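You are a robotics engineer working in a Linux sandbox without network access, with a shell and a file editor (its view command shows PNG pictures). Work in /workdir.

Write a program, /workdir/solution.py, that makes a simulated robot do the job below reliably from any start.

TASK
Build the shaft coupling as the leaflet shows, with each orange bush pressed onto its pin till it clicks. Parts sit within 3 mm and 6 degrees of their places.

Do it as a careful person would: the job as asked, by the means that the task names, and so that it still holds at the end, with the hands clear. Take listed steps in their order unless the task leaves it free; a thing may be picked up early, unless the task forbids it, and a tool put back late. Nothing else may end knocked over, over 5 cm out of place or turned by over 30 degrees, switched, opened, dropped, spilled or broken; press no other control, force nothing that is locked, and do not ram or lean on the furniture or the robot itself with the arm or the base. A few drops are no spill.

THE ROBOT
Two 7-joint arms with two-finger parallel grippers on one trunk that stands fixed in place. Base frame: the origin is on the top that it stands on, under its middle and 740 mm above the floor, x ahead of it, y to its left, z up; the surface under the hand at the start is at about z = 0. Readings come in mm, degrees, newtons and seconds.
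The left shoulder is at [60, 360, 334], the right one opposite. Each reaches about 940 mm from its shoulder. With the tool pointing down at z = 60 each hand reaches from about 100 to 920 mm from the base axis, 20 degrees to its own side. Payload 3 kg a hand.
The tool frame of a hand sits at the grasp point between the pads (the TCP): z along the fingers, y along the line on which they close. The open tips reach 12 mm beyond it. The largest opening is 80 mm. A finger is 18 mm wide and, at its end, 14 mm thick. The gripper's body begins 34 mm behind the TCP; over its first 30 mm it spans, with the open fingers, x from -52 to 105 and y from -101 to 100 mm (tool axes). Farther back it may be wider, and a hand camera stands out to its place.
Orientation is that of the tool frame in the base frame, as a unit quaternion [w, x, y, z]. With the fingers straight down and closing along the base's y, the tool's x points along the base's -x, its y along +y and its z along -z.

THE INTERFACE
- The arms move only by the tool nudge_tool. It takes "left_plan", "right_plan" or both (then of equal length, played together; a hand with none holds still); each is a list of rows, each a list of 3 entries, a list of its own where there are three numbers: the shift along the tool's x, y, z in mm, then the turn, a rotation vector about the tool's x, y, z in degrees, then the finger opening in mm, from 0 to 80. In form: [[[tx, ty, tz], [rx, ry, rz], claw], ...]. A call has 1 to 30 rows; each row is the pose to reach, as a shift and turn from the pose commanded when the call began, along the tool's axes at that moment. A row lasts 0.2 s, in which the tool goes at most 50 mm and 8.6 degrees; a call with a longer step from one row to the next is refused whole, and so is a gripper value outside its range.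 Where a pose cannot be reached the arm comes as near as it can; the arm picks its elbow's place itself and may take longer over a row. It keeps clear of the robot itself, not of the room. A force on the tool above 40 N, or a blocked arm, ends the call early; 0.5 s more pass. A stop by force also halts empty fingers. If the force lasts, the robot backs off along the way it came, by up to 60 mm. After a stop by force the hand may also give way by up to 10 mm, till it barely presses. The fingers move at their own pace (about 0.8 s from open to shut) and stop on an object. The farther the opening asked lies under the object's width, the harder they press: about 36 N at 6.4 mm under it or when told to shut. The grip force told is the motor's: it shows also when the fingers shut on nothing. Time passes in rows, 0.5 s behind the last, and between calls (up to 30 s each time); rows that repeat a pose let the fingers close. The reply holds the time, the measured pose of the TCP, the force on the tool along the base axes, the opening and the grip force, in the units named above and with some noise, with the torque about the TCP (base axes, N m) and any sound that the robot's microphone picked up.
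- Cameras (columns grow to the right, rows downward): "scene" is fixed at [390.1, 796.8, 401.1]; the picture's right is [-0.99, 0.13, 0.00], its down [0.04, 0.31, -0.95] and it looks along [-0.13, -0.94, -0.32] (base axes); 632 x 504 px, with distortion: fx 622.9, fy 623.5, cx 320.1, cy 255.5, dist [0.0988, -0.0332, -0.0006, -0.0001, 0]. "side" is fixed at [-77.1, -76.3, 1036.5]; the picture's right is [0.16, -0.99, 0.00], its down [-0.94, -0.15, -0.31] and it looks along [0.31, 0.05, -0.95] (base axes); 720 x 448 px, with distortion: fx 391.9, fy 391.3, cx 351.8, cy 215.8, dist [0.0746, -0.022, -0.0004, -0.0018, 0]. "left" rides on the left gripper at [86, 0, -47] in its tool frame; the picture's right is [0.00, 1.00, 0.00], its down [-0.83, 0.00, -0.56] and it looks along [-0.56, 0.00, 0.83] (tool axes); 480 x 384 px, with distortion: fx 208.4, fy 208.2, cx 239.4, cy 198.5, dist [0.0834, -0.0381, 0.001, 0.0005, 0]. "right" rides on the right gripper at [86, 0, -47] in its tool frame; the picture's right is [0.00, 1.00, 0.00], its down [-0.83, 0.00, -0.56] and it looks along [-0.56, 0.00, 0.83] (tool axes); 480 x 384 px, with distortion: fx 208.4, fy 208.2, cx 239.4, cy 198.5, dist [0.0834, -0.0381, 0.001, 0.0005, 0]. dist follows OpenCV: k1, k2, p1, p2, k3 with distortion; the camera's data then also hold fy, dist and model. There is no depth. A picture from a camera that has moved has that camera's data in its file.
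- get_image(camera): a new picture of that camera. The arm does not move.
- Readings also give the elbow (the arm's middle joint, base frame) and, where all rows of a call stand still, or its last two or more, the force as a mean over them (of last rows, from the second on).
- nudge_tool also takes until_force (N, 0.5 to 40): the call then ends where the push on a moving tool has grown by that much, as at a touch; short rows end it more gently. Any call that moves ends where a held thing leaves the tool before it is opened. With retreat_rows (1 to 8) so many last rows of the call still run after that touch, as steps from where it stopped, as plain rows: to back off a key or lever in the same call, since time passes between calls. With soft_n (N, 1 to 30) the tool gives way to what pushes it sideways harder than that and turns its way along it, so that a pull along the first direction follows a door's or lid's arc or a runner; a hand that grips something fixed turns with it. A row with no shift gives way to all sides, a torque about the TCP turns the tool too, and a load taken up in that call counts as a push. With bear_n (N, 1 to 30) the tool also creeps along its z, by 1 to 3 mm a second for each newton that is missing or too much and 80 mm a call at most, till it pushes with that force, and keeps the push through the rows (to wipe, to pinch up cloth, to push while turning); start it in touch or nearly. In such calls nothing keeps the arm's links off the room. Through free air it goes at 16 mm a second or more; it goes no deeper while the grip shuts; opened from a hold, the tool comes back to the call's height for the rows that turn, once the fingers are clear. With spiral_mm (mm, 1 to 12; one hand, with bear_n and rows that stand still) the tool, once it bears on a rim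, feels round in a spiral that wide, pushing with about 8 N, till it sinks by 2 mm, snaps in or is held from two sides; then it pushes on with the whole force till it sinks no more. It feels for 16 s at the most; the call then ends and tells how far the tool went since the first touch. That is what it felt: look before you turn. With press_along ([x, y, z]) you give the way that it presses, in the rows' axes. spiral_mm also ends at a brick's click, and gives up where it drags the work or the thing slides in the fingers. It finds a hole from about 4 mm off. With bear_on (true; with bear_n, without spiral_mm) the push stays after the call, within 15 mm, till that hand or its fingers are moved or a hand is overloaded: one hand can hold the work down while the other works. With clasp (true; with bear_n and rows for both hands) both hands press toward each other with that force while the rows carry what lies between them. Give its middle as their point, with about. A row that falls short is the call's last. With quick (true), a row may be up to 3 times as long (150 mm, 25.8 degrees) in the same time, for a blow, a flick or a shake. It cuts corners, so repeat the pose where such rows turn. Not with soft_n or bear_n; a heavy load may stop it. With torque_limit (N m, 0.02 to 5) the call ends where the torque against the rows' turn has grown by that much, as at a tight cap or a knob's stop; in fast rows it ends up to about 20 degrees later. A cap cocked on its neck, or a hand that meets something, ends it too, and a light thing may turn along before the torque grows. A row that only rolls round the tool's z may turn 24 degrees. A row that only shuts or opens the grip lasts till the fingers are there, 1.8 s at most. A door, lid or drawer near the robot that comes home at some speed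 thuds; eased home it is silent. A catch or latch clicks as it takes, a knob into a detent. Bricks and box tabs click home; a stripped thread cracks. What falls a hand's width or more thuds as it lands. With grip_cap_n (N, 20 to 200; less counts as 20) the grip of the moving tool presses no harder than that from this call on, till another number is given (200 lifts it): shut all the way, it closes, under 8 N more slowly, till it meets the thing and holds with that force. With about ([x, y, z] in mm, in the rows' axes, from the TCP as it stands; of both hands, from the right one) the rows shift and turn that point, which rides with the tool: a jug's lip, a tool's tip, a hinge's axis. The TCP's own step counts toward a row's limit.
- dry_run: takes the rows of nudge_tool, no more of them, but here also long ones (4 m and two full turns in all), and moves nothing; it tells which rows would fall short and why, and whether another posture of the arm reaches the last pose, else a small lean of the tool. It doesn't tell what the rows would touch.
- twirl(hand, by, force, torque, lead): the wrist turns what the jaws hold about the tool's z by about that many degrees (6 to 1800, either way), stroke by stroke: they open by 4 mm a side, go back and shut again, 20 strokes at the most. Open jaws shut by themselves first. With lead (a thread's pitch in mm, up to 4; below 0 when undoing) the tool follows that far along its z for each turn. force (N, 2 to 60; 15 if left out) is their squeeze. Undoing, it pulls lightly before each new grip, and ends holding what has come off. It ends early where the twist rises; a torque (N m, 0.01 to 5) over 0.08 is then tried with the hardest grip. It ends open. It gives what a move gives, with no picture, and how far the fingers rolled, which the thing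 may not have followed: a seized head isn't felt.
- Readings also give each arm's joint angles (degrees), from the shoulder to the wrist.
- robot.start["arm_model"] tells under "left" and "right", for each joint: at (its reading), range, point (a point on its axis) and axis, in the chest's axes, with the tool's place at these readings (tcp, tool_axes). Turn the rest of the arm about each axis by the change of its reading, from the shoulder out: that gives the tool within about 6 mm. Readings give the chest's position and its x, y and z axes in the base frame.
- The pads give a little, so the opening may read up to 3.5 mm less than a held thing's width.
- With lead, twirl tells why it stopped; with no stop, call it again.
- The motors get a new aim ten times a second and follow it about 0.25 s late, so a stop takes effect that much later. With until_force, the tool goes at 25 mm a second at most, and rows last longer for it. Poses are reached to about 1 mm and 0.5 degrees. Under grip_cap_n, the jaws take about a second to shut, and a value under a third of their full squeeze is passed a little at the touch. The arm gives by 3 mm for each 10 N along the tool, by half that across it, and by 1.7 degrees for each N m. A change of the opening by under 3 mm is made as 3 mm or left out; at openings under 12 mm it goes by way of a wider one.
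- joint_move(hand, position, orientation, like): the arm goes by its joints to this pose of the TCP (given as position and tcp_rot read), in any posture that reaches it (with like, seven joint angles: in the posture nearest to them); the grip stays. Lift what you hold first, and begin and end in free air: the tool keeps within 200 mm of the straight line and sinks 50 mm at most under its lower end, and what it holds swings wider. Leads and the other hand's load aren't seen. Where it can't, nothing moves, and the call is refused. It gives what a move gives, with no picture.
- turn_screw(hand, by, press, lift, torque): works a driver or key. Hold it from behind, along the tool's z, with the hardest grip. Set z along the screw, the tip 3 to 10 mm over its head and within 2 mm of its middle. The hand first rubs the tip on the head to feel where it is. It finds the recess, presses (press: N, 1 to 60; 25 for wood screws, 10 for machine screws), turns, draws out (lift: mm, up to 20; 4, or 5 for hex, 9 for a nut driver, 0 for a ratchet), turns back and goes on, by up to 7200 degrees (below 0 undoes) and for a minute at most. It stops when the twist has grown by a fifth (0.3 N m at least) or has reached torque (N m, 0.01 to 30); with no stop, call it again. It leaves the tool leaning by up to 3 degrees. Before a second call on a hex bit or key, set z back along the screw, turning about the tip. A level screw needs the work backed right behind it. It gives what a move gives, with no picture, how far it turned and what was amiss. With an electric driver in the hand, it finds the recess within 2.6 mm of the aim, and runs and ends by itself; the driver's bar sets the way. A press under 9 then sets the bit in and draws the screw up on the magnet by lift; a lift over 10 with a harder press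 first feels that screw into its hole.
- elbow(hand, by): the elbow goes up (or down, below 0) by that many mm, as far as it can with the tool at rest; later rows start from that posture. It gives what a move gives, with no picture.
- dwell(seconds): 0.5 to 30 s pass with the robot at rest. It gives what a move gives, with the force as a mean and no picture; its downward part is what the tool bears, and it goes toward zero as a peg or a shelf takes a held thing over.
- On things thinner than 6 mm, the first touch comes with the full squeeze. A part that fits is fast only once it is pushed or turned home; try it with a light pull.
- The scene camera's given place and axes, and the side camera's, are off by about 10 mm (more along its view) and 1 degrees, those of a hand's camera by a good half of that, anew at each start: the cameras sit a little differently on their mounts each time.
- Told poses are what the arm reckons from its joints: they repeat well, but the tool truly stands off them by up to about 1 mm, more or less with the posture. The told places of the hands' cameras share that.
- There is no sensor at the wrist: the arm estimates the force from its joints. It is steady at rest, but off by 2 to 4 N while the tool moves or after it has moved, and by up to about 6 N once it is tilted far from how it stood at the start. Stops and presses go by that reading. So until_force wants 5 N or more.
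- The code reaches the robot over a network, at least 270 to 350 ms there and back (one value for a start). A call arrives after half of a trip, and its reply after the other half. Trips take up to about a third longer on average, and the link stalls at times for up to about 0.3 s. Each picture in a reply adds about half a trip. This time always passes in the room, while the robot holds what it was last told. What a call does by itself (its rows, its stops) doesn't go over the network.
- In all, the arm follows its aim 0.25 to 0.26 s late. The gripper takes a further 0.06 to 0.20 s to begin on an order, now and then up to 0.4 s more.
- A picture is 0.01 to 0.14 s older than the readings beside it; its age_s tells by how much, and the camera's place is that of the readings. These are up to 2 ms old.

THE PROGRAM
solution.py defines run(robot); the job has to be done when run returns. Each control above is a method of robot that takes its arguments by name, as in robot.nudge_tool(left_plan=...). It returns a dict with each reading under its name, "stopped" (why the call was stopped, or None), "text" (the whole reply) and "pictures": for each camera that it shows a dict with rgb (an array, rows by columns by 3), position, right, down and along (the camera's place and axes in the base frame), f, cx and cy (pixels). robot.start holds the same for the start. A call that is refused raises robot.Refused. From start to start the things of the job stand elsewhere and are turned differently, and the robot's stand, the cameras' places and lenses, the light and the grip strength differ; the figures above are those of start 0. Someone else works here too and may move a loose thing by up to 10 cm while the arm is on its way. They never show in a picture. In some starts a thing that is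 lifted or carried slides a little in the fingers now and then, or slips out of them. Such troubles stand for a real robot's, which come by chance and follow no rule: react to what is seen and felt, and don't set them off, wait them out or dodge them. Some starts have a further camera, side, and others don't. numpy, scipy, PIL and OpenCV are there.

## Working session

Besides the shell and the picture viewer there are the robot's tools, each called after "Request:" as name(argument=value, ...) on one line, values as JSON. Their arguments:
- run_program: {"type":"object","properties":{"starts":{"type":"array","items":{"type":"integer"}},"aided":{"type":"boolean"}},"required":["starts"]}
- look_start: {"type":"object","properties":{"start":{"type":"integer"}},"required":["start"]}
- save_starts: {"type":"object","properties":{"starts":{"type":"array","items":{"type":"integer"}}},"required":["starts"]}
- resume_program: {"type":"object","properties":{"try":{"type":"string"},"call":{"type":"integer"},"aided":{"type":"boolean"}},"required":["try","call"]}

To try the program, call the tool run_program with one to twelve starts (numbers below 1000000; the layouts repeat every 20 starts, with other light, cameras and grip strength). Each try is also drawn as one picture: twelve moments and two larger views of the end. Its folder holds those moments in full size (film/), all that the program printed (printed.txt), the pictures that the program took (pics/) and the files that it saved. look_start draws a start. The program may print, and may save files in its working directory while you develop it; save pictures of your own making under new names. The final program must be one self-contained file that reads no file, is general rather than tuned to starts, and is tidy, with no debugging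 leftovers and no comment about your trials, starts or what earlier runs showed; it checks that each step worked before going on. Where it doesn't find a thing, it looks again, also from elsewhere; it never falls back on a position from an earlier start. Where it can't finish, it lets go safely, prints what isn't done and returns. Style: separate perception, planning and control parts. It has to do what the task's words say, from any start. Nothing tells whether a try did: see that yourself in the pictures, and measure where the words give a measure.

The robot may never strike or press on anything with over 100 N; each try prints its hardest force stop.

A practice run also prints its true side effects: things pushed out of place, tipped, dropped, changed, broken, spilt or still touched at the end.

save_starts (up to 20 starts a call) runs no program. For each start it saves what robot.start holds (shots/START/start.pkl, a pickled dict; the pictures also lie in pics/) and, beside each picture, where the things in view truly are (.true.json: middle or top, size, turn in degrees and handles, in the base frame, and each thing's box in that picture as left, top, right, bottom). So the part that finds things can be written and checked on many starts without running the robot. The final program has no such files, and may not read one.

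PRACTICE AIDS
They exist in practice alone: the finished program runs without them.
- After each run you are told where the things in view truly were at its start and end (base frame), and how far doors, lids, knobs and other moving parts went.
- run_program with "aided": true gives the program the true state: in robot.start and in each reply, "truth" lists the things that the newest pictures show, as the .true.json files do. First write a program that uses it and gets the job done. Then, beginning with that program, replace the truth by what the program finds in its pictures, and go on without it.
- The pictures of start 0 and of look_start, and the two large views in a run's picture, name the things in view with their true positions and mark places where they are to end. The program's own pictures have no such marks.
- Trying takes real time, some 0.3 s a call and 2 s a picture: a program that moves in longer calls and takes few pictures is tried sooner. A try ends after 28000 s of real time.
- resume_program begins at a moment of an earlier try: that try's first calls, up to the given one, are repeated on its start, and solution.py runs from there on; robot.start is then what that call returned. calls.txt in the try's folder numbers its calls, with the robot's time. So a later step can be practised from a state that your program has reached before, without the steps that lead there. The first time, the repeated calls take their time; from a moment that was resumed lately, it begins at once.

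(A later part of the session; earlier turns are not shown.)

```bash
cd /workdir && cat src/22_find* && cat t54.py && cat mk.sh
```

```text
# The part of the bench that is searched, as a grid of points 2 mm apart.
CELL = 2.0
BENCH = np.stack(np.meshgrid(np.arange(-40, 720, CELL), np.arange(-620, 620, CELL), [0.0], indexing="ij"), -1)[:, :, 0]


def top_down(view, channel, height):
    """A channel of a view as it falls on the bench grid at a height, and where the view sees that."""
    pixels = view.project(BENCH + height * UP).astype(np.float32)
    coarse = BENCH[::3, ::3] + height * UP
    seen = view.in_frame(pixels[::3, ::3])
    seen[seen] = ~shadowed(view.in_the_way, view.eye, coarse[seen], 6)
    seen = cv2.erode(seen.astype(np.uint8), np.ones((3, 3))).repeat(3, 0).repeat(3, 1)[:len(BENCH), :BENCH.shape[1]]
    return cv2.remap(channel, pixels, None, cv2.INTER_LINEAR), seen > 0


def match_half(kind, view, solids, floor=0.0):
    """The coupling half that matches one view best, by its bright face with six holes, and its score."""
    shape = SHAPES[kind]
    face, seen = top_down(view, view.evidence["steel"], floor + shape.sections[0][2])
    face = np.where(seen, face, 0.5).astype(np.float32)
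    grid = np.stack(np.mgrid[-30:31, -30:31], -1) * CELL
    radius = np.linalg.norm(grid, axis=-1)
    around = (radius > shape.radius + 3) & (radius < shape.radius + 9)
    yaws, scores = np.arange(6) * HOLE_PITCH / 6, []
    for yaw in yaws:
        holes = HOLE_CIRCLE * heading(yaw + np.arange(6) * HOLE_PITCH)[:, :2]
        to_hole = np.linalg.norm(grid[:, :, None] - holes, axis=-1).min(-1) - shape.holes
        metal, hole = (to_hole > 1.5) & (radius > 24) & (radius < shape.radius - 2), to_hole < -1
        scores.append(cv2.filter2D(face, -1, metal / metal.sum() - 0.65 * hole / hole.sum() - 0.35 * around / around.sum()))
    best = np.max(scores, 0)
    peaks = np.argwhere((best == cv2.dilate(best, np.ones((21, 21)))) & (best > 0.45))
    found = []
    for i, j in peaks:
        part = standing(kind, BENCH[i, j] + floor * UP, yaws[np.argmax([score[i, j] for score in scores])])
        if view.sees(part.holes(), solids).sum() >= 4:
            part = fit_part(part, [view], solids, LEVEL, (6, 4, 3, 2))
            found.append((likeness(part, [view], solids), part))
    return max(((score * min(1, weight / 0.7), part) for (score, weight), part in found),
               key=itemgetter(0), default=(0.0, None))


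def mean_map(views, material, height):
    """A material's evidence on the bench grid, averaged over the views; NaN where none sees."""
    total = count = 0.0
    for view in views:
        value, seen = top_down(view, view.evidence[material], height)
        total, count = total + value * seen, count + seen
    return np.where(count > 0, total / np.maximum(count, 1), np.nan)


def patches(mask, width):
    """The grid points of each connected patch of a mask that is at least so wide (mm)."""
    kernel = np.ones((int(width / CELL) | 1,) * 2)
    count, labels = cv2.connectedComponents(cv2.morphologyEx(mask.astype(np.uint8), cv2.MORPH_OPEN, kernel))
    return [BENCH[labels == label] for label in range(1, count)]


def box_around(points, height):
    centre, size, angle = cv2.minAreaRect(points[:, :2].astype(np.float32))
    return Box(centre, np.array(size) + CELL, (0, height), np.radians(angle))


def covered(solids, height, margin):
    """The cells of the bench grid that lie within the solids, at a height."""
    return clearance(solids, (BENCH + height * UP)[:, :, None]) < margin


def find_leaflet(views, solids):
    """The leaflet's easel as a wedge, from the long straight edge where it hides the mat."""
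    width, depth, height = LEAFLET_SIZE
    mat = mean_map(views, "mat", 1)
    hidden = ndimage.binary_opening((mat < 0.3) & ~covered(solids, 5, 10), np.ones((int(0.45 * depth / CELL), 15)))
    before = np.roll(cv2.blur(np.nan_to_num(mat), (1, 9)), 6, 0) > 0.6
    front = BENCH[hidden & ~np.roll(hidden, 1, 0) & before]
    best = front[:0]
    for bearing in np.radians(np.arange(-40, 40.1, 0.5)):
        ahead = front @ heading(bearing)
        counts, bins = np.histogram(ahead, np.arange(0, 1000, 2.0))
        line = front[np.abs(ahead - bins[np.convolve(counts, [1, 1, 1], "same").argmax()] - 1) < 3]
        best = line if len(line) > len(best) else best
    if len(best) * CELL < 0.4 * width:
        return None
    back = unit([1, -np.polyfit(best[:, 1], best[:, 0], 1)[0], 0])
    side = np.cross(UP, back)
    across = best @ side
    across = across[np.abs(across - np.median(across)) < 0.7 * width]
    if np.ptp(across) > 1.15 * width:
        return None
    half = width / 2 + abs(width - np.ptp(across)) / 2
    foot = back * ((best @ back).mean() - 3) + side * (across.min() + across.max()) / 2
    return Convex([(foot, LEAFLET_LEAN * UP - back), (foot + depth * back, back), (height * UP, UP), (foot, -UP),
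                   (foot + half * side, side), (foot - half * side, -side)],
                  foot + depth / 2 * back + height / 2 * UP, np.linalg.norm([half, depth / 2, height / 2]))


def top_height(points, views):
    """The height at which the views agree best on the pattern of a pale thing's top."""
    heights, spreads = np.arange(8, 61, 2.0), []
    for height in heights:
        at = points + height * UP
        values = np.array([np.where(v.sees(at), v.sample(v.evidence["steel"], v.project(at)), np.nan) for v in views])
        values = values[:, np.isfinite(values).sum(0) > 1]
        spreads.append(np.nanvar(values, 0).mean() if values.size else 0.0)
    return heights[::-1][np.argmin(spreads[::-1])]


def find_plate(views, flange):
    """The fixture's plate and its bolts, turned so that they cover the least of what shows as mat."""
    near = np.linalg.norm(BENCH - flange.place, axis=-1) < np.hypot(*PLATE_SIZE) / 2
    points, mat = BENCH[near] + UP, np.nan_to_num(mean_map(views, "mat", PLATE_HEIGHT)[near])
    plate = min((Box(flange.place, PLATE_SIZE, (0, PLATE_HEIGHT), yaw) for yaw in np.radians(np.arange(180))),
                key=lambda box: mat[box.distance(points) < 0].mean())
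    corners = [flange.place + plate.rot @ ((plate.half - BOLT_INSET) * [i, j, 0]) for i in (-1, 1) for j in (-1, 1)]
    return [plate] + [Cylinder(corner, corner + BOLT_HEIGHT * UP, 8) for corner in corners]


def find_furniture(views, flange, solids):
    """Boxes around what is fixed to the bench: the pale blocks, their tabs and the fixture's plate."""
    mat = mean_map(views, "mat", 4)
    pale = (mean_map(views, "steel", 4) > 0.45) & (mat < 0.08) & ~covered(solids + flange.solids(), 4, 25)
    pale = ndimage.binary_fill_holes(pale)
    inside = cv2.dilate((mat > 0.5).astype(np.uint8), np.ones((5, 5))) > 0
    inside = ndimage.binary_fill_holes(inside)
    bodies = [p for p in patches(pale & inside, 34) if len(p) * CELL ** 2 < 200 ** 2]
    boxes = [box_around(points, top_height(points[::3], views) + BLOCK_SLACK) for points in bodies]
    boxes += [box_around(points, TAB_HEIGHT) for points in patches(pale & inside & ~covered(boxes, 4, 1), 9)
              if clearance(boxes, points) < 6]
    return boxes + find_plate(views, flange)


def find_pits(views, boxes):
    """Discs over the holes in the tops of the pale blocks."""
    pits = []
    for box in boxes:
        top = box.top - BLOCK_SLACK
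        for points in patches((mean_map(views, "steel", top) < 0.6) & (box.distance(BENCH + box.centre[2] * UP) < -5), 5):
            centre = points.mean(0) + top * UP
            pits.append(Cylinder(centre - UP, centre + UP, CELL * np.sqrt(len(points) / np.pi) + 1.5))
    return pits


def blobs(view, kind, solids):
    """Each patch that has the colour and size of a kind of part and lies outside the solids: its pixels, and the share of mat round it."""
    shape = SHAPES[kind]
    mask = view.blind_to(shape.material, solids).evidence[shape.material] > 0.5
    mask = cv2.morphologyEx(mask.astype(np.uint8), cv2.MORPH_OPEN, np.ones((2, 2)))
    _, labels, stats, _ = cv2.connectedComponentsWithStats(mask)
    for label in np.flatnonzero(stats[1:, cv2.CC_STAT_AREA] > 20) + 1:
        blob = (labels == label).astype(np.uint8)
        pixels = np.argwhere(blob)[:, ::-1].astype(float)
        scale = (view.on_plane(pixels.mean(0), shape.height / 2) - view.eye) @ view.axes[:, 2] / view.focal[0]
        length = np.ptp(pixels, axis=0).max() * scale
        if len(pixels) * scale ** 2 > shape.radius ** 2 and length < 3 * max(shape.height, shape.radius):
            around = np.argwhere(cv2.dilate(blob, np.ones((25, 25))) > cv2.dilate(blob, np.ones((9, 9))))[:, ::-1]
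            around = around[~shadowed(view.in_the_way + solids, view.eye, view.on_plane(around, 0), 2.5)]
            yield pixels, view.evidence["mat"][around[:, 1], around[:, 0]].sum() / max(len(around), 1)


def guesses(kind, view, pixels, floor, spread=(0,)):
    """Poses at rest on a floor in which a part would give a blob: standing first, then lying."""
    shape = SHAPES[kind]
    _, low, high = shape.sections[-1] if kind == "bar" else (0, 0, shape.height)
    centre = view.on_plane(pixels.mean(0), floor + (low + high) / 2)
    yield standing(kind, [*centre[:2], floor])
    if kind == "ring":
        return
    points = view.on_plane(pixels, floor + shape.radius)[:, :2]
    longest = np.linalg.eigh(np.cov(points.T))[1][:, 1]
    for turn in {"pin": [*spread, *np.add(spread, 180)], "bush": (0, 45, 90, 135), "bar": range(0, 360, 30)}[kind]:
        bearing = np.arctan2(longest[1], longest[0]) + np.radians(turn)
        back = (low + high - shape.height) / 2 * heading(bearing)
        yield lying(kind, np.array([*points.mean(0), floor]) - back, bearing)


def mat_around(part, views, solids):
    """The share of the bench around a part that shows as mat, in the view where it is greatest."""
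    ring = part.middle * [1, 1, 0] + (part.shape.height / 2 + 25) * heading(np.arange(24) * np.pi / 12)
    shares = [0.0]
    for view in views:
        seen = view.sees(ring, solids + part.solids())
        if seen.sum() > 5:
            shares.append(view.sample(view.evidence["mat"], view.project(ring[seen])).mean())
    return max(shares)


def rests_on(part, solids):
    """Whether a part touches the solids or the mat without being sunk in them."""
    spheres = part.spheres()
    return clearance(solids + [TABLE], spheres[:, :3]) > -4 and clearance(solids + [TABLE], spheres[:, :3], spheres[:, 3]) < 3


def best_guess(kind, view, pixels, views, solids):
    """The score and the pose on the mat that explain a blob best in all views."""
    def judged(part):
        part = fit_part(part, views, solids, RESTING)
        score, weight = likeness(part, views, solids)
        return score * min(1.0, weight / 0.8) * min(1.0, mat_around(part, views, solids) / 0.85) * rests_on(part, solids), part

    poses, best = list(guesses(kind, view, pixels, 0.0)), (0.0, None)
    for part in poses:
        if not (best[0] > 0.85 and best[1].upright) and likeness(part, [view], solids)[0] > 0.15:
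            best = max(best, judged(fit_part(part, [view], solids, reaches=(5, 3))), key=itemgetter(0))
    if 0.3 < best[0] < 0.75:
        # A shadow or a close neighbour draws the blob's middle off the part.
        shifted = [poses[0].moved(np.array([x, y, 0])) for x in range(-9, 10, 3) for y in range(-9, 10, 3)]
        best = max(best, judged(max(shifted, key=lambda part: likeness(part, views, solids)[0])), key=itemgetter(0))
    return best


def find_parts(kind, views, solids, expected=0):
    """The parts of a kind that the views show on the mat outside the known solids; any beyond those expected must show plainly."""
    if kind == "upper half":
        matches = [match_half(kind, view, solids)[1] for view in views]
        fitted = [fit_part(part, views, solids, LEVEL) for part in matches if part is not None]
        fitted = [fit_part(part.moved(-part.place[2] * UP), views, solids) for part in fitted if abs(part.place[2]) < 6]
        scored = [(likeness(part, views, solids)[0] * rests_on(part, solids), part) for part in fitted]
    else:
        scored, sure = [], []
        for view in views:
            for pixels, mat in list(blobs(view, kind, solids + solids_of(sure))):
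                score, part = best_guess(kind, view, pixels, views, solids + solids_of(sure)) if mat > 0.6 else (0.0, None)
                scored.append((score, part))
                if score > 0.8:
                    sure.append(part)
    found = []
    for score, part in sorted(scored, key=itemgetter(0), reverse=True):
        if score > (0.55 if len(found) < expected else 0.75) and likeness(part, views, solids + solids_of(found))[0] > 0.5:
            found.append(part)
    return found


def perch_guesses(kind, view, supports):
    """Poses on or beside the supports in which a part would explain what a view shows."""
    if kind == "upper half":
        yield from filter(None, (match_half(kind, view, (), floor)[1] for floor in (0.0, 16.0, 75.0)))
        return
    for pixels, _ in blobs(view, kind, []):
        foot = view.on_plane(pixels.mean(0), 0)
        floors = {0.0} | {support.top for support in supports if shadowed([support], view.eye, foot[None], 4)[0]}
        for floor in floors:
            yield from (part for part in guesses(kind, view, pixels, floor, spread=(0, -30, 30))
                        if clearance(supports, part.middle[None]) < part.shape.height)


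def find_perched(kind, views, solids, supports, marks):
    """A list with the part, if any, that rests on or against the supports; the marks are what else may look like it."""
    views = [view.blind_to(SHAPES[kind].material, marks) for view in views]
    best = (0.55, None)
    for view in views:
        scored = [(likeness(part, views, solids), part) for part in perch_guesses(kind, view, supports)]
        for _, part in sorted(scored, key=lambda entry: -entry[0][0] * entry[0][1])[:4]:
            part = fit_part(fit_part(part, views, solids, LEVEL, (6, 4)), views, solids, FREE)
            score, weight = likeness(part, views, solids)
            if rests_on(part, solids):
                best = max(best, (score * min(1.0, weight / 1.4), part), key=itemgetter(0))
    return [best[1]] if best[1] else []
import dev
from dev import *
dev.BENCH=B=np.stack(np.meshgrid(np.arange(-200, 900, 2.), np.arange(-800, 800, 2.), [0.0], indexing="ij"), -1)[:, :, 0]
ims=[]
for d in sorted(glob.glob('runs/019*')+glob.glob('runs/022*'),key=lambda d:int(d.split('start')[1])%20):
    R=Run(d); V=[R.view(i) for i,e in enumerate(R.V[:22]) if e['who']=='survey']; sc=R.scene(22)
    m=mean_map(V,'mat',0); ok=ndimage.binary_opening(np.nan_to_num(m)>0.6,np.ones((7,7))); lab,n=ndimage.label(ok); ok=lab==np.bincount(lab[lab>0]).argmax()
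    P=B[ok]; f=sc.flange.place; s=int(d.split('start')[1])
    print(s%20,f[:2].round(),'mat x',P[:,0].min(),P[:,0].max(),'y',P[:,1].min(),P[:,1].max(),'far-flange %.0f'%(P[:,0].max()-f[0]),'leaflet',sc.leaflet.centre[:2].round())
    if s in (103,114,101,112):
        im=np.zeros(m.shape+(3,),np.uint8); im[...,1]=np.nan_to_num(m)*255; im[np.isnan(m)]=(90,0,0); im[(740+200)//2]=(0,0,255); ims.append(cv2.resize(im[::-1,::-1],None,fx=.7,fy=.7))
mont(ims,'v/a.png',2,1.0)
#!/bin/bash
# mk.sh [final|drop]
cd /workdir; python - <<'PY'
import glob
open('solution.py','w').write('\n\n\n'.join(open(f).read().strip('\n') for f in sorted(glob.glob('src/*.py')))+'\n')
PY
if [ "$1" != final ]; then cat devtail.py >> solution.py
  if [ "$1" = drop ]; then echo "LIMIT, DROP = 3000, {'pin': 3, 'bush': 3, 'ring': 1, 'bar': 1, 'upper half': 1}" >> solution.py; else echo "LIMIT, DROP = 2600, {}" >> solution.py; fi
fi
python -c "import ast;ast.parse(open('solution.py').read())" && wc -l solution.py
```

```bash
cd /workdir && cat src/41_survey* src/43_job* && sed -n 225,300p src/34_grasp.py && cat dev.py
```

```text
class Surveyor:
    """Takes the hands' cameras round the bench and keeps the scene up to date."""

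    # Places (x, y, z) and yaws (deg) from which the left hand surveys its side; the right one mirrors them.
    ROUND = ((420, 420, 230, 0), (500, 340, 260, 70), (280, 400, 230, 0), (170, 160, 230, -60),
             (260, 40, 230, -30), (420, 170, 230, 0))
    ROUND_SHIFTS = ((0, 0, 0, 0), (-40, -50, 40, 25), (-20, 50, 20, -25))
    SEARCH_POINTS = [np.array([x, y, 0.0]) for x in (110, 320, 550) for y in (-520, -320, -110, 110, 320, 520)]

    def __init__(self, rig):
        self.rig, self.scene = rig, rig.scene

    def view_from(self, options, hands=HANDS):
        """A list with the view from the best of the options; empty if none can be reached."""
        if self.rig.go_over(self.rig.choices(options, hands)) is None:
            return []
        self.rig.arm.set_fingers(20.0)
        return [self.rig.arm.look()]

    def survey(self):
        """Finds the lower half, calibrates both cameras on it, and then finds all else."""
        for arm in self.rig.arms.values():
            arm.opening = 20.0
            arm.move(np.array([min(arm.place[0], 520), arm.place[1], max(arm.place[2], 345)]), rest=3)
        hands = sorted(HANDS, key=lambda hand: abs(self.rig.arms[hand].place[1]))
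        views = {hand: [] for hand in HANDS}
        for shift in self.ROUND_SHIFTS:
            for hand in hands:
                views[hand] += [view for pose in np.add(self.ROUND, shift) for view in self.view_from(self.poses_about(hand, *pose), [hand])]
            try:
                self.find_lower_half(views, hands[::-1])
            except Setback as setback:
                print(f"Setback: {setback}.")
                self.scene.built = []
                continue
            if self.scene.furnish(views["left"] + views["right"]):
                self.scene.update(views["left"] + views["right"])
                return
        raise Setback("the lower half and the leaflet could not both be made out")

    def find_lower_half(self, views, hands):
        matches = {hand: [(view, *match_half("lower half", view, self.scene.robot_solids)) for view in views[hand]] for hand in HANDS}
        _, score, flange = max(matches["left"] + matches["right"], key=lambda match: match[1], default=(None, 0, None))
        if score < 0.8:
            raise Setback("the lower half was not found")
        self.scene.built = [standing(flange.kind, [*flange.place[:2], 0], yaw_about_z(flange.rot))]
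        for hand in hands:
            self.calibrate(hand, matches[hand])

    @staticmethod
    def poses_about(hand, x, y, z, yaw):
        side = SIDE[hand]
        return [Reach(None, np.array([x, side * y, z + lift]), tool_pose(np.radians(side * yaw + turn), np.radians(-30)),
                      20.0, abs(turn) / 10 + lift / 20, top=z + lift) for turn in (0, -20, 20) for lift in (0.0, 40.0)]

    def calibrate(self, hand, matches):
        """Turns the hand above the lower half, which shows where its camera sits."""
        flange, arm = self.scene.flange, self.rig.arms[hand]
        over = flange.place + 190 * UP
        views = self.view_from([Reach(None, over, tool_pose(yaw), 20.0, 0.0, top=over[2]) for yaw in np.radians(np.arange(-90, 91, 30))], [hand])
        if not views:
            raise Setback("the lower half is out of reach")
        yaw, wrist = yaw_of(arm.rot), self.rig.motion.posture[hand][6]
        for turn in np.radians([-100, 0, 100]):
            arm.glide(flange.place + 125 * UP, tool_pose(yaw + wrist - turn - SIDE[hand] * np.radians(18)), rest=2)
            views.append(arm.look())
        arm.glide(over)
        close = [(view, *match_half("lower half", view, self.scene.robot_solids)) for view in views[::-1]]
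        sightings = [(view, own, 0.05 if view in views[1:] else 0.5) for view, score, own in close + matches
                     if score > 0.8 and np.linalg.norm(own.place - flange.place) < 25]
        if sum(slack < 0.1 for _, _, slack in sightings) < 2:
            raise Setback("the lower half does not show clearly from close by")
        self.scene.built = [calibrate(arm.mount, sightings)]

    def look_around(self, point, sides=3):
        """Looks at a place on the bench from several sides and takes in what has changed there."""
        start = np.arctan2(-point[1], 300 - point[0]) + self.rig.motion.random.uniform(-0.5, 0.5)
        bearings = start + 2 * np.pi * np.arange(sides) / sides
        views = [view for bearing in bearings for view in self.view_from(view_options(point, bearing, self.scene.solids()))]
        self.scene.check_seats(views)
        self.scene.update(views)
        self.scene.search_perches(views)

    def search(self, near):
        """Looks for the missing parts: at a place, at the coupling, and then ever farther away."""
        farther = sorted(self.SEARCH_POINTS, key=lambda point: np.linalg.norm(point - near))
        for index, point in enumerate([near, self.scene.flange.place] + farther):
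            if not self.scene.missing():
                return
            if clearance([self.scene.leaflet], point[None] * [1, 1, 0]) > -20:
                self.look_around(point, 3 if index < 2 else 2)


class Job:
    """Works through the leaflet's steps and recovers from setbacks."""

    MAX_ROUNDS, MAX_PRESSES = 70, 2

    def __init__(self, robot):
        self.rig = Rig(robot)
        self.scene, self.surveyor, self.handler = self.rig.scene, Surveyor(self.rig), Handler(self.rig)
        self.wary, self.tries, self.not_found, self.trouble_spot = True, Counter(), 0, None

    def build(self):
        self.surveyor.survey()
        self.trouble_spot = self.scene.flange.place
        for _ in range(self.MAX_ROUNDS):
            try:
                if not self.advance():
                    return
                self.wary = True
            except Setback as setback:
                print(f"Setback: {setback}.")
                self.wary = False
                self.recover()

    def advance(self):
        """Does the next thing that the job needs; tells whether there was one that could be done."""
        scene = self.scene
        to_press = [bush for bush in scene.unclicked() if self.tries[bush] < self.MAX_PRESSES]
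        kind = next(iter(scene.to_do()), None)
        if to_press:
            self.tries[to_press[0]] += 1
            self.handler.press(to_press[0])
        elif len(scene.missing()) > self.not_found:
            self.surveyor.search(self.trouble_spot)
            self.not_found = len(scene.missing())
        elif any(part.kind == kind for part in scene.loose):
            self.not_found = len(scene.missing())
            return self.move_part(kind)
        elif kind is not None:
            self.surveyor.search(scene.flange.place)
            return any(part.kind == kind for part in scene.loose) or kind not in scene.to_do()
        return kind is not None

    def move_part(self, kind):
        """Fits a part of a kind, or stands one up or moves one out of the way for that; tells whether any could be taken."""
        wanted = sorted((part for part in self.scene.loose if part.kind == kind), key=self.difficulty)
        part, choices = self.choose(wanted)
        if part is None:
            return False
        self.tries[part] += 1
        self.handler.take(part, choices, self.wary)
        if part.kind == kind and self.rig.arm.taken_by.hold is Hold.FIT and self.handler.seat():
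            self.confirm(kind)
        else:
            self.trouble_spot = self.handler.put_down([other.middle for other in wanted if other is not part])
            self.surveyor.look_around(self.trouble_spot, 2)
        return True

    def confirm(self, kind):
        """Checks by eye that one more part of a kind is in its seat; the ring's is shallow, so that takes two views."""
        before = len(self.scene.fitted(kind))
        if kind == "ring":
            self.surveyor.look_around(self.scene.flange.place, 2)
        else:
            self.scene.check_seats([self.rig.arm.look()])
        if len(self.scene.fitted(kind)) <= before:
            raise Setback(f"the {kind} does not show in its seat")

    def choose(self, wanted):
        """The part to take next and the ways to do so: a stray, else a wanted one, else one that is in their way."""
        free = [part for part in wanted if len(self.scene.near(part.middle, max(part.shape.bore, 1))) == 1]
        for least in (GraspPlanner.LEAST_GAP, 0.3):
            in_the_way = (other for part in wanted for other in self.blockers(part, least))
            for part in chain(self.scene.strays(), free, in_the_way):
                choices = self.rig.choices(pick_options(part), without=[part], least=least)
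                first = next(choices, None)
                if first is not None:
                    return part, chain([first], choices)
        return None, []

    def blockers(self, part, least):
        """The loose parts inside a part, or in the way of the best grip that the fixed things leave for it."""
        loose = self.scene.loose
        reach = next(self.rig.choices(pick_options(part), without=loose, least=least), None)
        others = [other for other in self.scene.near(part.middle, 200) if other is not part] if reach else []
        return [other for other in others if other in self.scene.near(part.middle, part.shape.bore)
                or not self.rig.planner.roomy([reach], without=[p for p in loose if p is not other], least=least)]

    def difficulty(self, part):
        """Low for a part with room around it, on the working hand's side, that has not been tried in vain."""
        plainest = sorted(pick_options(part), key=lambda option: option.cost)[:24]
        crowding = min((option.cost for option in self.rig.planner.roomy(plainest, without=[part])), default=9)
        return crowding + 3 * self.tries[part] + 0.3 * (np.sign(part.place[1]) != SIDE[self.rig.arm.hand])

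    def recover(self):
        """Brings the hand up and empty, and looks at the places where things went wrong."""
        rig = self.rig
        rig.planner.failed += [rig.reach] * (rig.reach is not None)
        places = [rig.arm.place]
        for _ in range(3):
            try:
                rig.rise()
                if rig.arm.held is not None:
                    places.append(self.handler.put_down())
                self.trouble_spot = places[-1] * [1, 1, 0]
                for place in places[::-1]:
                    self.surveyor.look_around(place * [1, 1, 0])
                return
            except Setback as setback:
                print(f"Setback: {setback}.")
                places += [rig.arm.place] * (rig.arm.held is None)

    def withdraw(self):
        """Empties the hand and parks both arms."""
        if self.rig.arm.held is not None:
            self.recover()
        with suppress(Setback):
            if self.rig.arm.held is not None:
                self.handler.let_go(min(self.rig.arm.width + 10, 80.0))
        self.rig.rise()
        for arm in (self.rig.arm, self.rig.arms[OTHER[self.rig.arm.hand]]):
            self.rig.park(arm)

    def report(self):
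        faults = [f"{count} x {kind} not fitted" for kind, count in self.scene.to_do().items()]
        faults += [f"{len(self.scene.unclicked())} x bush pressed, but not heard to click"] * bool(self.scene.unclicked())
        return "Not done: " + ", ".join(faults) + "." if faults else "The coupling is built."


def run(robot):
    job = Job(robot)
    try:
        job.build()
    except Setback as setback:
        print(f"Stopped: {setback}.")
    job.withdraw()
    print(job.report())
    def roomy(self, options, load=None, without=(), least=LEAST_GAP):
        """The options in which the hand fits between the things, with their costs and hover heights."""
        solids = self.scene.solids(*without)
        places, rots = np.array([o.place for o in options]), np.array([o.rot for o in options])
        rises = np.array([0, 12, 28, 50, 75])[:, None, None] * np.array([o.way_up for o in options])[:, None, None]

        def swept(local):
            return (places[:, None, None] + (local @ rots.transpose(0, 2, 1))[:, None] + rises).reshape(len(options), -1, 3)

        shapes = {opening: finger_points(opening) for opening in {o.opening for o in options}}
        fingers = swept(np.array([shapes[o.opening] for o in options]))
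        body, radii = swept(BODY_SPHERES[:, :3]), np.tile(BODY_SPHERES[:, 3], 5)
        gaps, costs = zip(self.crowding(solids, fingers, 0.0), self.crowding(solids, body, radii + 3),
                          self.crowding([TABLE], body, radii), self.crowding(self.motion.zones, fingers, -least),
                          self.crowding(self.motion.zones, body, radii - least))
        kept = {}
        for index in np.flatnonzero(np.min(gaps, 0) > least):
            option = options[index]
            carried = option.held.spheres() if load is None else load
            lifted = option.place + carried[:, :3] @ option.rot.T + rises[index, 1:]
            if option.slanted and clearance(solids, lifted, carried[:, 3]).min() < least:
                continue
            blind = shadowed(solids, option.place + option.rot @ CAMERA_PLACE, option.part.middle[None])[0]
            cost = 1.5 * sum(c[index] for c in costs) + 1.5 * blind + 2.5 * sum(map(option.resembles, self.failed))
            top = self.scene.ceiling() + self.motion.ROOM_GAP + hang(np.vstack([LINK_SPHERES[6], carried]), option.rot) + 4
            option = replace(option, cost=option.cost + cost, top=max(top, option.place[2] + 40))
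            pose = (option.place.tobytes(), option.rot.tobytes(), option.slanted)
            kept[pose] = min(option, kept.get(pose, option), key=lambda o: o.cost)
        return list(kept.values())

    def reachable(self, hand, options, load):
        """The options that an arm can reach, each with its best posture at the top and that posture's cost added."""
        motion, partner = self.motion, self.motion.parked[OTHER[hand]]
        hovers, places, rots = (np.array([getattr(o, name) for o in options]) for name in ("hover", "place", "rot"))
        q, index = motion.postures(hand, hovers, rots)
        cost = motion.strain(hand, q) + 0.2 * motion.travel(q, motion.posture[hand])
        order = np.argsort(cost)
        distinct = order[np.unique(np.c_[index, np.round(q / 0.45)][order], axis=0, return_index=True)[1]]
        q, index, cost = q[distinct], index[distinct], cost[distinct]
        if len(q) == 0:
            return []
        robot, free = motion.gaps(hand, q, self.scene.room(), load, partner)
        good = (robot > motion.ROBOT_GAP) & (free > motion.ROOM_GAP)
        lower, things = q, [TABLE, WALL] + self.scene.things()
        for share in (0.33, 0.67, 1.0):
            q, index, cost, robot, lower = (values[good] for values in (q, index, cost, robot, lower))
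            if len(q) == 0:
                return []
            lower = motion.follow(hand, lower, (hovers + share * (places - hovers))[index], rots[index])
            good = np.isfinite(lower[:, 0])
            lower[~good] = q[~good]
            near, free = motion.gaps(hand, lower, things, None, partner, with_hand=False)
            good &= (near > motion.ROBOT_GAP - 4) & (free > motion.ROOM_GAP)
            robot = np.minimum(robot, near)
        cost = cost + np.maximum(45 - robot, 0) / 25 + np.maximum(motion.strain(hand, lower) - motion.strain(hand, q), 0)
        best = {index[k]: k for k in np.flatnonzero(good)[np.argsort(-cost[good])]}
        return [replace(options[i], hand=hand, posture=q[k], cost=options[i].cost + cost[k]) for i, k in best.items()]

    def ranked(self, options, hands, load=None, **room):
        """Yields the options that work for one of the hands, the best first. Plainer ones are examined first."""
        options, found = sorted(options, key=lambda option: option.cost), []
        for start in range(0, len(options), self.BATCH):
            batch, later = options[start:start + self.BATCH], options[start + self.BATCH:]
            batch = batch if batch[0].part is None else self.roomy(batch, load, **room)
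            found += [reach for hand in hands if batch for reach in self.reachable(hand, batch, load)]
            found.sort(key=lambda reach: reach.cost)
            while found and (not later or found[0].cost < later[0].cost + 0.4):
                yield found.pop(0)

    def next_grip_cost(self, part):
        """What it would cost to get a part upright, once it has been let go of in a pose."""
        if not part.upright:
            part = lying(part.kind, part.middle * [1, 1, 0], np.arctan2(part.axis[1], part.axis[0]))
        options = [option for option in pick_options(part) if option.hold is not Hold.SHIFT]
        return next((reach.cost for reach in self.ranked(options, HANDS)), 20.0)
import pickle,sys,glob,time
for f in sorted(glob.glob('src/[0-3]*.py')): exec(compile(open(f).read(),f,'exec'))
from mont import mont
np.set_printoptions(precision=2,suppress=True,linewidth=200)
def q2R(q): return Rotation.from_quat([q[1],q[2],q[3],q[0]]).as_matrix()
LOGS=['runs/008_start18','runs/009_start5']+['runs/010_start%d'%s for s in (2,3,9,10,12,13)]
def load(d):
    L=pickle.load(open(d+'/log.pkl','rb')); M={}; V=[]; T={}
    for l in L:
        h=l['cam']
        if h not in HANDS: continue
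        p=np.array(l['state'][h+'_position'])
        if h not in M: M[h]=Mount(l['pic'],p,q2R(l['state'][h+'_tcp_rot']))
        v=View(l['pic'],M[h],p,l['state'][h+'_width']); v.tag=l['tag']; v.hand=h; v.rgb=l['pic']['rgb']; v.truth=l['truth']; V.append(v)
        for t in l['truth'] or []: T[(t['name'],tuple(t['centre']))]=t
    return V,M,list(T.values())
def classes(v):
    col=dict(mat=(40,70,40),dark=(255,0,255),orange=(0,90,255),brass=(0,255,255),steel=(230,230,230),blue=(255,80,0))
    return np.clip(sum(v.evidence[k][...,None]*np.array(c) for k,c in col.items()),0,255).astype(np.uint8)
def bgr(v): return v.rgb[...,::-1].copy()
def mask(v,solids):
    u=np.stack(np.meshgrid(np.arange(v.size[0]),np.arange(v.size[1])),-1).reshape(-1,2).astype(float)
    return shadowed(solids,v.eye,v.on_plane(u,0)).reshape(v.size[::-1])
def draw_mask(im,m,c=(0,0,255)):
    im[m&~ndimage.binary_erosion(m)]=c; return im
def loadcal(d):
    V,M,T=load(d)
    for h,(o,t) in pickle.load(open(d+'/mount.pkl','rb')).items(): M[h].offset,M[h].turn=o,t
    return V,M,T
class Run:
    """A logged try: R=Run(dir); R.view(i), R.scene(i), R.held(i)."""
    def __init__(s,d):
        d=glob.glob('runs/'+d+'*')[0] if not d.startswith('runs') else d
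        L=pickle.load(open(d+'/views.pkl','rb')); s.V=L['views']; s.M={}
        for h,m in L['mounts'].items(): s.M[h]=Mount.__new__(Mount); s.M[h].__dict__.update(m)
        for (dd,h),(o,t) in pickle.load(open('mounts_new.pkl','rb')).items():
            if dd==d: s.M[h].offset,s.M[h].turn=o,t
        s.mp=MotionPlanner(pickle.load(open('shots/0/start.pkl','rb'))); s.mp.posture=dict(s.mp.parked)
    def view(s,i):
        e=s.V[i]; pic=dict(e['pic']); pic['rgb']=cv2.imdecode(pic['rgb'],1); v=View(pic,s.M[e['hand']],e['place'],e['width']); v.rgb=pic['rgb']; v.truth=e['truth']; v.who=e['who']; return v
    def held(s,i): return s.V[i]['held'] and Part(*s.V[i]['held'])
    def scene(s,i):
        e=s.V[i]; sc=Scene(s.mp.fixed); sc.built=[Part(*p) for p in e['built']]; sc.loose=[Part(*p) for p in e['loose']]
        def mk(n,d): c=globals()[n]; o=c.__new__(c); o.__dict__.update(d); o.top=o.centre[2]+np.ravel(getattr(o,'half',0))[-1]; return o
        sc.furniture=[mk(*f) for f in e['furniture']]; sc.pits=[mk('Cylinder',d) for d in e.get('pits',[])]; sc.leaflet=e['leaflet'] and mk('Convex',e['leaflet']); return sc
def draw(im,v,p,c=(0,0,255),k=1):
    for u in v.project(outline(p,v.eye)[0]): cv2.circle(im,tuple(int(round(a)) for a in (u+.5)*k-.5),1,c,-1)
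    return im
def true_of(v,p):
    N={'ring':'brass','bush':'orange','upper half':'upper','bar':'line','pin':'drive','lower half':'lower'}
    return min((t for t in v.truth or [] if t['name'].startswith(N[p.kind])),key=lambda t:np.linalg.norm(t['centre']-p.middle),default=None)
```

```bash
cd /workdir && cat src/33_motion* src/40_arm*
```

```text
class MotionPlanner:
    """Chooses postures and joint paths that keep clear of the robot and the room."""

    JOINT_MARGIN = np.radians(4)
    ROBOT_GAP, ROOM_GAP = 12.0, 14.0
    JOINT_WEIGHTS = np.array([1.0, 1.0, 0.8, 0.8, 0.6, 0.6, 0.25])
    # The left arm at rest: off to its side, with the shoulder's bulges turned away from the work.
    PARKED = np.radians([-30, -76, 57, 146, 55, 95, -47])

    def __init__(self, start):
        self.arms = {hand: Kinematics(start, hand) for hand in HANDS}
        self.shapes = {hand: ArmShape(self.arms[hand]) for hand in HANDS}
        self.bases = [solid for arm in self.arms.values() for solid in arm_base(arm.shoulder)]
        self.zones = [solid for arm in self.arms.values() for solid in keep_out(arm.shoulder)]
        self.fixed = MAST + self.bases
        self.parked = {hand: self.PARKED * np.resize([SIDE[hand], 1], 7) for hand in HANDS}
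        self.posture = {}
        self.random = np.random.default_rng(1)

    def tool(self, hand, q):
        rot, place = self.arms[hand].frames(q[None])[-1]
        return place[0], rot[0]

    def gaps(self, hand, q, room, load, partner, with_hand=True):
        """Gap to the robot and to the room for postures (n, 7); load: held spheres; partner: the other arm's posture."""
        shape, other = self.shapes[hand], OTHER[hand]
        frames = self.arms[hand].frames(q)
        centres, radii, links = shape.centres(frames), shape.radii, shape.links
        if load is not None:
            held = frames[6][1][:, None] + load[:, :3] @ frames[6][0].transpose(0, 2, 1)
            centres = np.concatenate([centres, held], 1)
            radii, links = np.r_[radii, load[:, 3]], np.r_[links, [6] * len(load)]
        outer, upper = links >= 4, links == 1
        far = (links >= 3) & (with_hand | (links < 6))
        robot = np.minimum(clearance(MAST, centres[:, far | (links < 3)], radii[far | (links < 3)]),
                           clearance(self.bases, centres[:, far], radii[far]))
        robot = np.minimum(robot, clearance(self.zones, centres[:, far], radii[far]) + self.ROBOT_GAP)
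        robot = np.minimum(robot, sphere_gap(centres[:, outer], radii[outer], centres[:, upper], radii[upper]))
        theirs = self.shapes[other].centres(self.arms[other].frames(partner[None]))
        robot = np.minimum(robot, sphere_gap(centres, radii, theirs, self.shapes[other].radii) - 10)
        moving = (links >= 2) & (with_hand | (links < 6))
        return robot, clearance(room, centres[:, moving], radii[moving])

    def postures(self, hand, places, rots):
        """All postures, sampled over the last joint, that hold the tool in the poses, each with its pose's index."""
        arm = self.arms[hand]
        q7 = np.arange(arm.low[6], arm.high[6], np.radians(1.5))
        index = np.arange(len(places)).repeat(len(q7))
        q = arm.solve(places[index], rots[index], np.tile(q7, len(places))).reshape(-1, 7)
        inside = arm.margin(q) > self.JOINT_MARGIN
        return q[inside], index.repeat(4)[inside]

    def follow(self, hand, q, place, rot):
        """For each posture, the nearest one that holds the tool in its nearby pose (NaN if none)."""
        arm = self.arms[hand]
        shifts = np.radians([0, -3, 3, -8, 8, -16, 16])
        q7 = (q[:, 6:] + shifts).ravel()
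        options = arm.solve(place.repeat(len(shifts), 0), rot.repeat(len(shifts), 0), q7).reshape(len(q), -1, 7)
        change = np.abs(options - q[:, None]).max(-1)
        change[~(arm.margin(options) > self.JOINT_MARGIN)] = np.inf
        best = change.argmin(1)
        out = options[np.arange(len(q)), best]
        out[change.min(1) > np.radians(35)] = np.nan
        return out

    def strain(self, hand, q):
        """How awkward postures are: near joint ends, twisted, or stretched out."""
        near_end = np.maximum(np.radians(20) - self.arms[hand].margin(q), 0)
        stretched = np.maximum(np.radians(50) - q[:, 3], 0)
        return 5 * near_end + 0.5 * np.abs(q[:, 2]) + 0.7 * np.abs(q[:, 4]) + 3 * stretched

    def travel(self, a, b):
        return np.linalg.norm((a - b) * self.JOINT_WEIGHTS, axis=-1)

    def is_free(self, hand, a, b, room, load, max_tilt):
        """Whether the straight joint move from a to b is clear and stays near its chord."""
        share = np.linspace(0, 1, int(np.abs(a - b).max() / np.radians(2.5)) + 4)[:, None]
        q = a + share * (b - a)
        rot, place = self.arms[hand].frames(q)[-1]
        tilt = np.arccos(np.clip(-rot[:, 2, 2], -1, 1))
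        if (np.linalg.norm(place - place[0] - share * (place[-1] - place[0]), axis=1).max() > 130
                or place[:, 2].min() < min(place[0, 2], place[-1, 2]) - 30
                or tilt.max() > max(tilt[0], tilt[-1]) + max_tilt):
            return False
        robot, free = self.gaps(hand, q, room, load, self.posture[OTHER[hand]])
        return (robot.min() >= min(self.ROBOT_GAP, robot[0] - 1, robot[-1] - 1)
                and free.min() >= min(self.ROOM_GAP, free[0] - 1, free[-1] - 1))

    def waypoints(self, hand, a, b, room, load):
        """Clear postures with the tool high up and near upright, spread between a and b."""
        arm, count = self.arms[hand], 1500
        q = a + self.random.uniform(-0.1, 1.1, (count, 1)) * (b - a) + self.random.normal(0, 0.3, (count, 7))
        rot, place = arm.frames(q)[-1]
        place[:, 2] = self.random.uniform(190, 380, count)
        upright = tool_pose(np.arctan2(-rot[:, 0, 1], rot[:, 1, 1]))
        options = arm.solve(place, upright, q[:, 6])
        change = np.nan_to_num(self.travel(options, q[:, None]), nan=np.inf)
        q = options[np.arange(count), change.argmin(1)]
        q = q[arm.margin(q) > self.JOINT_MARGIN][:250]
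        if len(q) == 0:
            return q
        robot, free = self.gaps(hand, q, room, load, self.posture[OTHER[hand]])
        return q[(robot > self.ROBOT_GAP + 8) & (free > self.ROOM_GAP + 8)]

    def path(self, hand, goal, room, load=None, max_tilt=np.radians(25)):
        """Postures to pass through on the way to the goal, or None: a lazy roadmap search."""
        start = self.posture[hand]
        if self.is_free(hand, start, goal, room, load, max_tilt):
            return [goal]
        nodes = np.vstack([start, goal, self.waypoints(hand, start, goal, room, load)])
        length = self.travel(nodes[:, None], nodes[None])
        cost = length + 0.3 * length ** 2 + 0.5
        cost[0, 1] = cost[1, 0] = np.inf
        checked = set()
        for _ in range(300):
            _, before = dijkstra(cost, indices=0, return_predecessors=True)
            if before[1] < 0:
                return None
            route = [1]
            while route[0] != 0:
                route.insert(0, before[route[0]])
            for i, j in zip(route, route[1:]):
                if (i, j) not in checked:
                    if not self.is_free(hand, nodes[i], nodes[j], room, load, max_tilt):
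                        cost[i, j] = cost[j, i] = np.inf
                        break
                    checked.add((i, j))
            else:
                return list(nodes[route[1:]])
        return None



# =============================================================================
# Control
# =============================================================================


class Setback(Exception):
    """A step did not work. The job looks again and goes on from what it then finds."""


class Arm:
    """One arm with its gripper and camera: its readings, the pose it was last told and what it holds."""

    MAX_ROWS, MAX_TURN, EMPTY_WIDTH = 30, np.radians(8), 3.0

    def __init__(self, robot, hand, motion):
        self.robot, self.hand, self.motion = robot, hand, motion
        self.held, self.held_width, self.taken_by, self.clicked = None, 0.0, None, False
        self.read(robot.start)
        self.aim, self.aim_rot, self.opening = self.place, self.rot, self.width
        self.mount = Mount(robot.start["pictures"][hand], self.place, self.rot)

    @property
    def load(self):
        return None if self.held is None else self.held.spheres()

    @property
    def carried(self):
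        """The held part in the base frame."""
        return self.held.seen_from(self.place, self.rot)

    def read(self, reply):
        w, x, y, z = reply[self.hand + "_tcp_rot"]
        self.rot = Rotation.from_quat([x, y, z, w]).as_matrix()
        self.place = np.array(reply[self.hand + "_position"], float)
        self.width = reply[self.hand + "_width"]
        self.motion.posture[self.hand] = self.motion.arms[self.hand].from_reading(reply[self.hand + "_joint angles"])
        heard = [line for line in reply.get("text", "").splitlines() if line.startswith("heard")]
        self.clicked |= any("snap" in line or "click" in line for line in heard)

    def follow_up(self, reply, place, rot):
        """Takes in the reply to a move to a pose; tells whether the move ran to its end."""
        self.read(reply)
        stop = reply["stopped"] or ""
        ended = not stop and ("out of reach" not in reply["text"] or np.linalg.norm(self.place - place) < 2)
        if ended:
            self.aim, self.aim_rot = place, rot
        elif "row's line" in stop:
            way = unit(place - self.aim)
            self.aim = self.aim + way * ((self.place - self.aim) @ way)
        else:
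            self.aim, self.aim_rot = self.place, self.rot
        if self.held is not None:
            self.check_grip("left the tool" in stop)
        return ended

    def check_grip(self, lost):
        kind = self.held.kind
        if lost or self.width < self.EMPTY_WIDTH:
            self.held = None
            raise Setback(f"the {kind} slipped out of the hand")
        if abs(self.width - self.held_width) > 3:
            self.held_width, self.taken_by = self.width, replace(self.taken_by, hold=Hold.SHIFT)
            raise Setback(f"the {kind} has turned in the fingers")

    def rows(self, place, rot, opening, count):
        shift = (place - self.aim) @ self.aim_rot
        turn = np.degrees(matrix_rotvec(self.aim_rot.T @ rot))
        return [[(share * shift).tolist(), (share * turn).tolist(), float(opening)] for share in np.arange(1, count + 1) / count]

    def move(self, place=None, rot=None, step=25.0, rest=1, **options):
        """Moves in a straight line, by a step (mm) a row; tells whether it went all the way."""
        place, rot = self.aim if place is None else place, self.aim_rot if rot is None else rot
        turn = matrix_rotvec(self.aim_rot.T @ rot)
        count = int(max(np.linalg.norm(place - self.aim) / step, np.linalg.norm(turn) / self.MAX_TURN)) + 1
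        if count + rest > self.MAX_ROWS:
            return (self.move((self.aim + place) / 2, self.aim_rot @ rotvec_matrix(turn / 2), step, 0, **options)
                    and self.move(place, rot, step, rest, **options))
        rows = self.rows(place, rot, self.opening, count)
        return self.follow_up(self.robot.nudge_tool(**{self.hand + "_plan": rows + rows[-1:] * rest}, **options), place, rot)

    def glide(self, place, rot=None, **options):
        """Moves through free air, where any touch or stop is a setback."""
        if not self.move(place, rot, **options):
            raise Setback("the hand did not get where it was sent")
        if np.linalg.norm(self.place - self.aim) > 2.5:
            self.aim, self.aim_rot = self.place, self.rot

    def lower(self, height, force, step=1.5):
        """Goes straight down to a height or till it pushes with a force; tells whether it went all the way."""
        return self.move(np.array([*self.aim[:2], height]), step=step, until_force=force)

    def feel_for_hole(self, radius, force):
        """Bears down lightly and circles till the held part sinks in."""
        rows = self.rows(self.aim, self.aim_rot, self.opening, 3)
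        reply = self.robot.nudge_tool(**{self.hand + "_plan": rows}, bear_n=force, spiral_mm=radius,
                                      press_along=(-self.aim_rot[2]).tolist())
        self.follow_up(reply, self.aim, self.aim_rot)
        self.aim = self.place

    def set_fingers(self, opening):
        if opening != self.opening:
            self.opening = opening
            self.move(rest=3)

    def grip(self, held, reach):
        """Shuts the fingers on a part; tells whether they hold it. A wrong width leaves a lying one fit only to be moved."""
        self.set_fingers(0.0)
        if reach.hold is not Hold.SHIFT and -3.5 < self.width - grip_width(reach.part) < 2:
            self.held, self.taken_by = between_pads(held), reach
        elif self.width > self.EMPTY_WIDTH and not reach.part.upright:
            self.held, self.taken_by = held.moved(-held.middle * [0, 1, 0]), replace(reach, hold=Hold.SHIFT)
        self.held_width = self.width
        return self.held is not None

    def release(self, opening):
        """Takes the push off the held part and lets go of it."""
        if np.linalg.norm(self.place - self.aim) > 1:
            self.move(self.place, step=2.0)
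        self.held = None
        self.set_fingers(opening)

    def can_reach(self, place):
        rows = self.rows(place, self.aim_rot, self.opening, 4)
        return "fall short" not in self.robot.dry_run(**{self.hand + "_plan": rows})["text"]

    def swing(self, posture):
        """Goes to a posture by the joints; tells whether it got there."""
        place, rot = self.motion.tool(self.hand, posture)
        x, y, z, w = Rotation.from_matrix(rot).as_quat().tolist()
        try:
            reply = self.robot.joint_move(hand=self.hand, position=place.tolist(), orientation=[w, x, y, z],
                                          like=self.motion.arms[self.hand].to_reading(posture))
        except self.robot.Refused:
            return False
        return self.follow_up(reply, place, rot)

    def look(self):
        picture = self.robot.get_image(camera=self.hand)["pictures"][self.hand]
        return View(picture, self.mount, self.place, self.width)


class Rig:
    """Both arms at the bench. One works while the other is parked."""

    def __init__(self, robot):
        self.motion = MotionPlanner(robot.start)
        self.scene = Scene(self.motion.fixed)
        self.planner = GraspPlanner(self.motion, self.scene)
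        self.arms = {hand: Arm(robot, hand, self.motion) for hand in HANDS}
        self.arm, self.reach = self.arms["left"], None

    def travel(self, arm, posture):
        """Takes an arm to a posture by a clear path; tells whether it got there."""
        if np.abs(self.motion.posture[arm.hand] - posture).max() < np.radians(0.5):
            return True
        for _ in range(3):
            path = self.motion.path(arm.hand, posture, self.scene.room(), arm.load)
            if path is not None and all(arm.swing(q) for q in path):
                return True
        return False

    def park(self, arm):
        near = np.abs(self.motion.posture[arm.hand] - self.motion.parked[arm.hand]).max() < np.radians(8)
        return near or self.travel(arm, self.motion.parked[arm.hand])

    def choices(self, options, hands=HANDS, **room):
        """The options that work, the best first. A hand with a load is the only one that may go."""
        return self.planner.ranked(options, hands if self.arm.held is None else [self.arm.hand], self.arm.load, **room)

    def go_over(self, choices):
        """Brings a hand to the hover pose of the first choice that it gets to and returns that, or None."""
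        tried = []
        fresh = (reach for reach in choices if not any(reach.hand == other.hand and reach.resembles(other) for other in tried))
        for reach in islice(fresh, 10):
            tried.append(reach)
            if not self.park(self.arms[OTHER[reach.hand]]):
                continue
            self.arm, self.reach = self.arms[reach.hand], None
            if self.travel(self.arm, reach.posture) and (reach.part is None or self.arm.can_reach(reach.place)):
                self.reach = reach
                return reach
            self.planner.failed.append(reach)
        return None

    def rise(self):
        """Takes the working hand back up the way it came down."""
        arm, reach = self.arm, self.reach
        if reach is not None and arm.aim[2] < reach.top - 2:
            arm.move(arm.aim + (reach.top - arm.aim[2]) * reach.way_up, step=15.0)
            arm.aim = arm.place if np.linalg.norm(arm.place - arm.aim) > 2.5 else arm.aim
```

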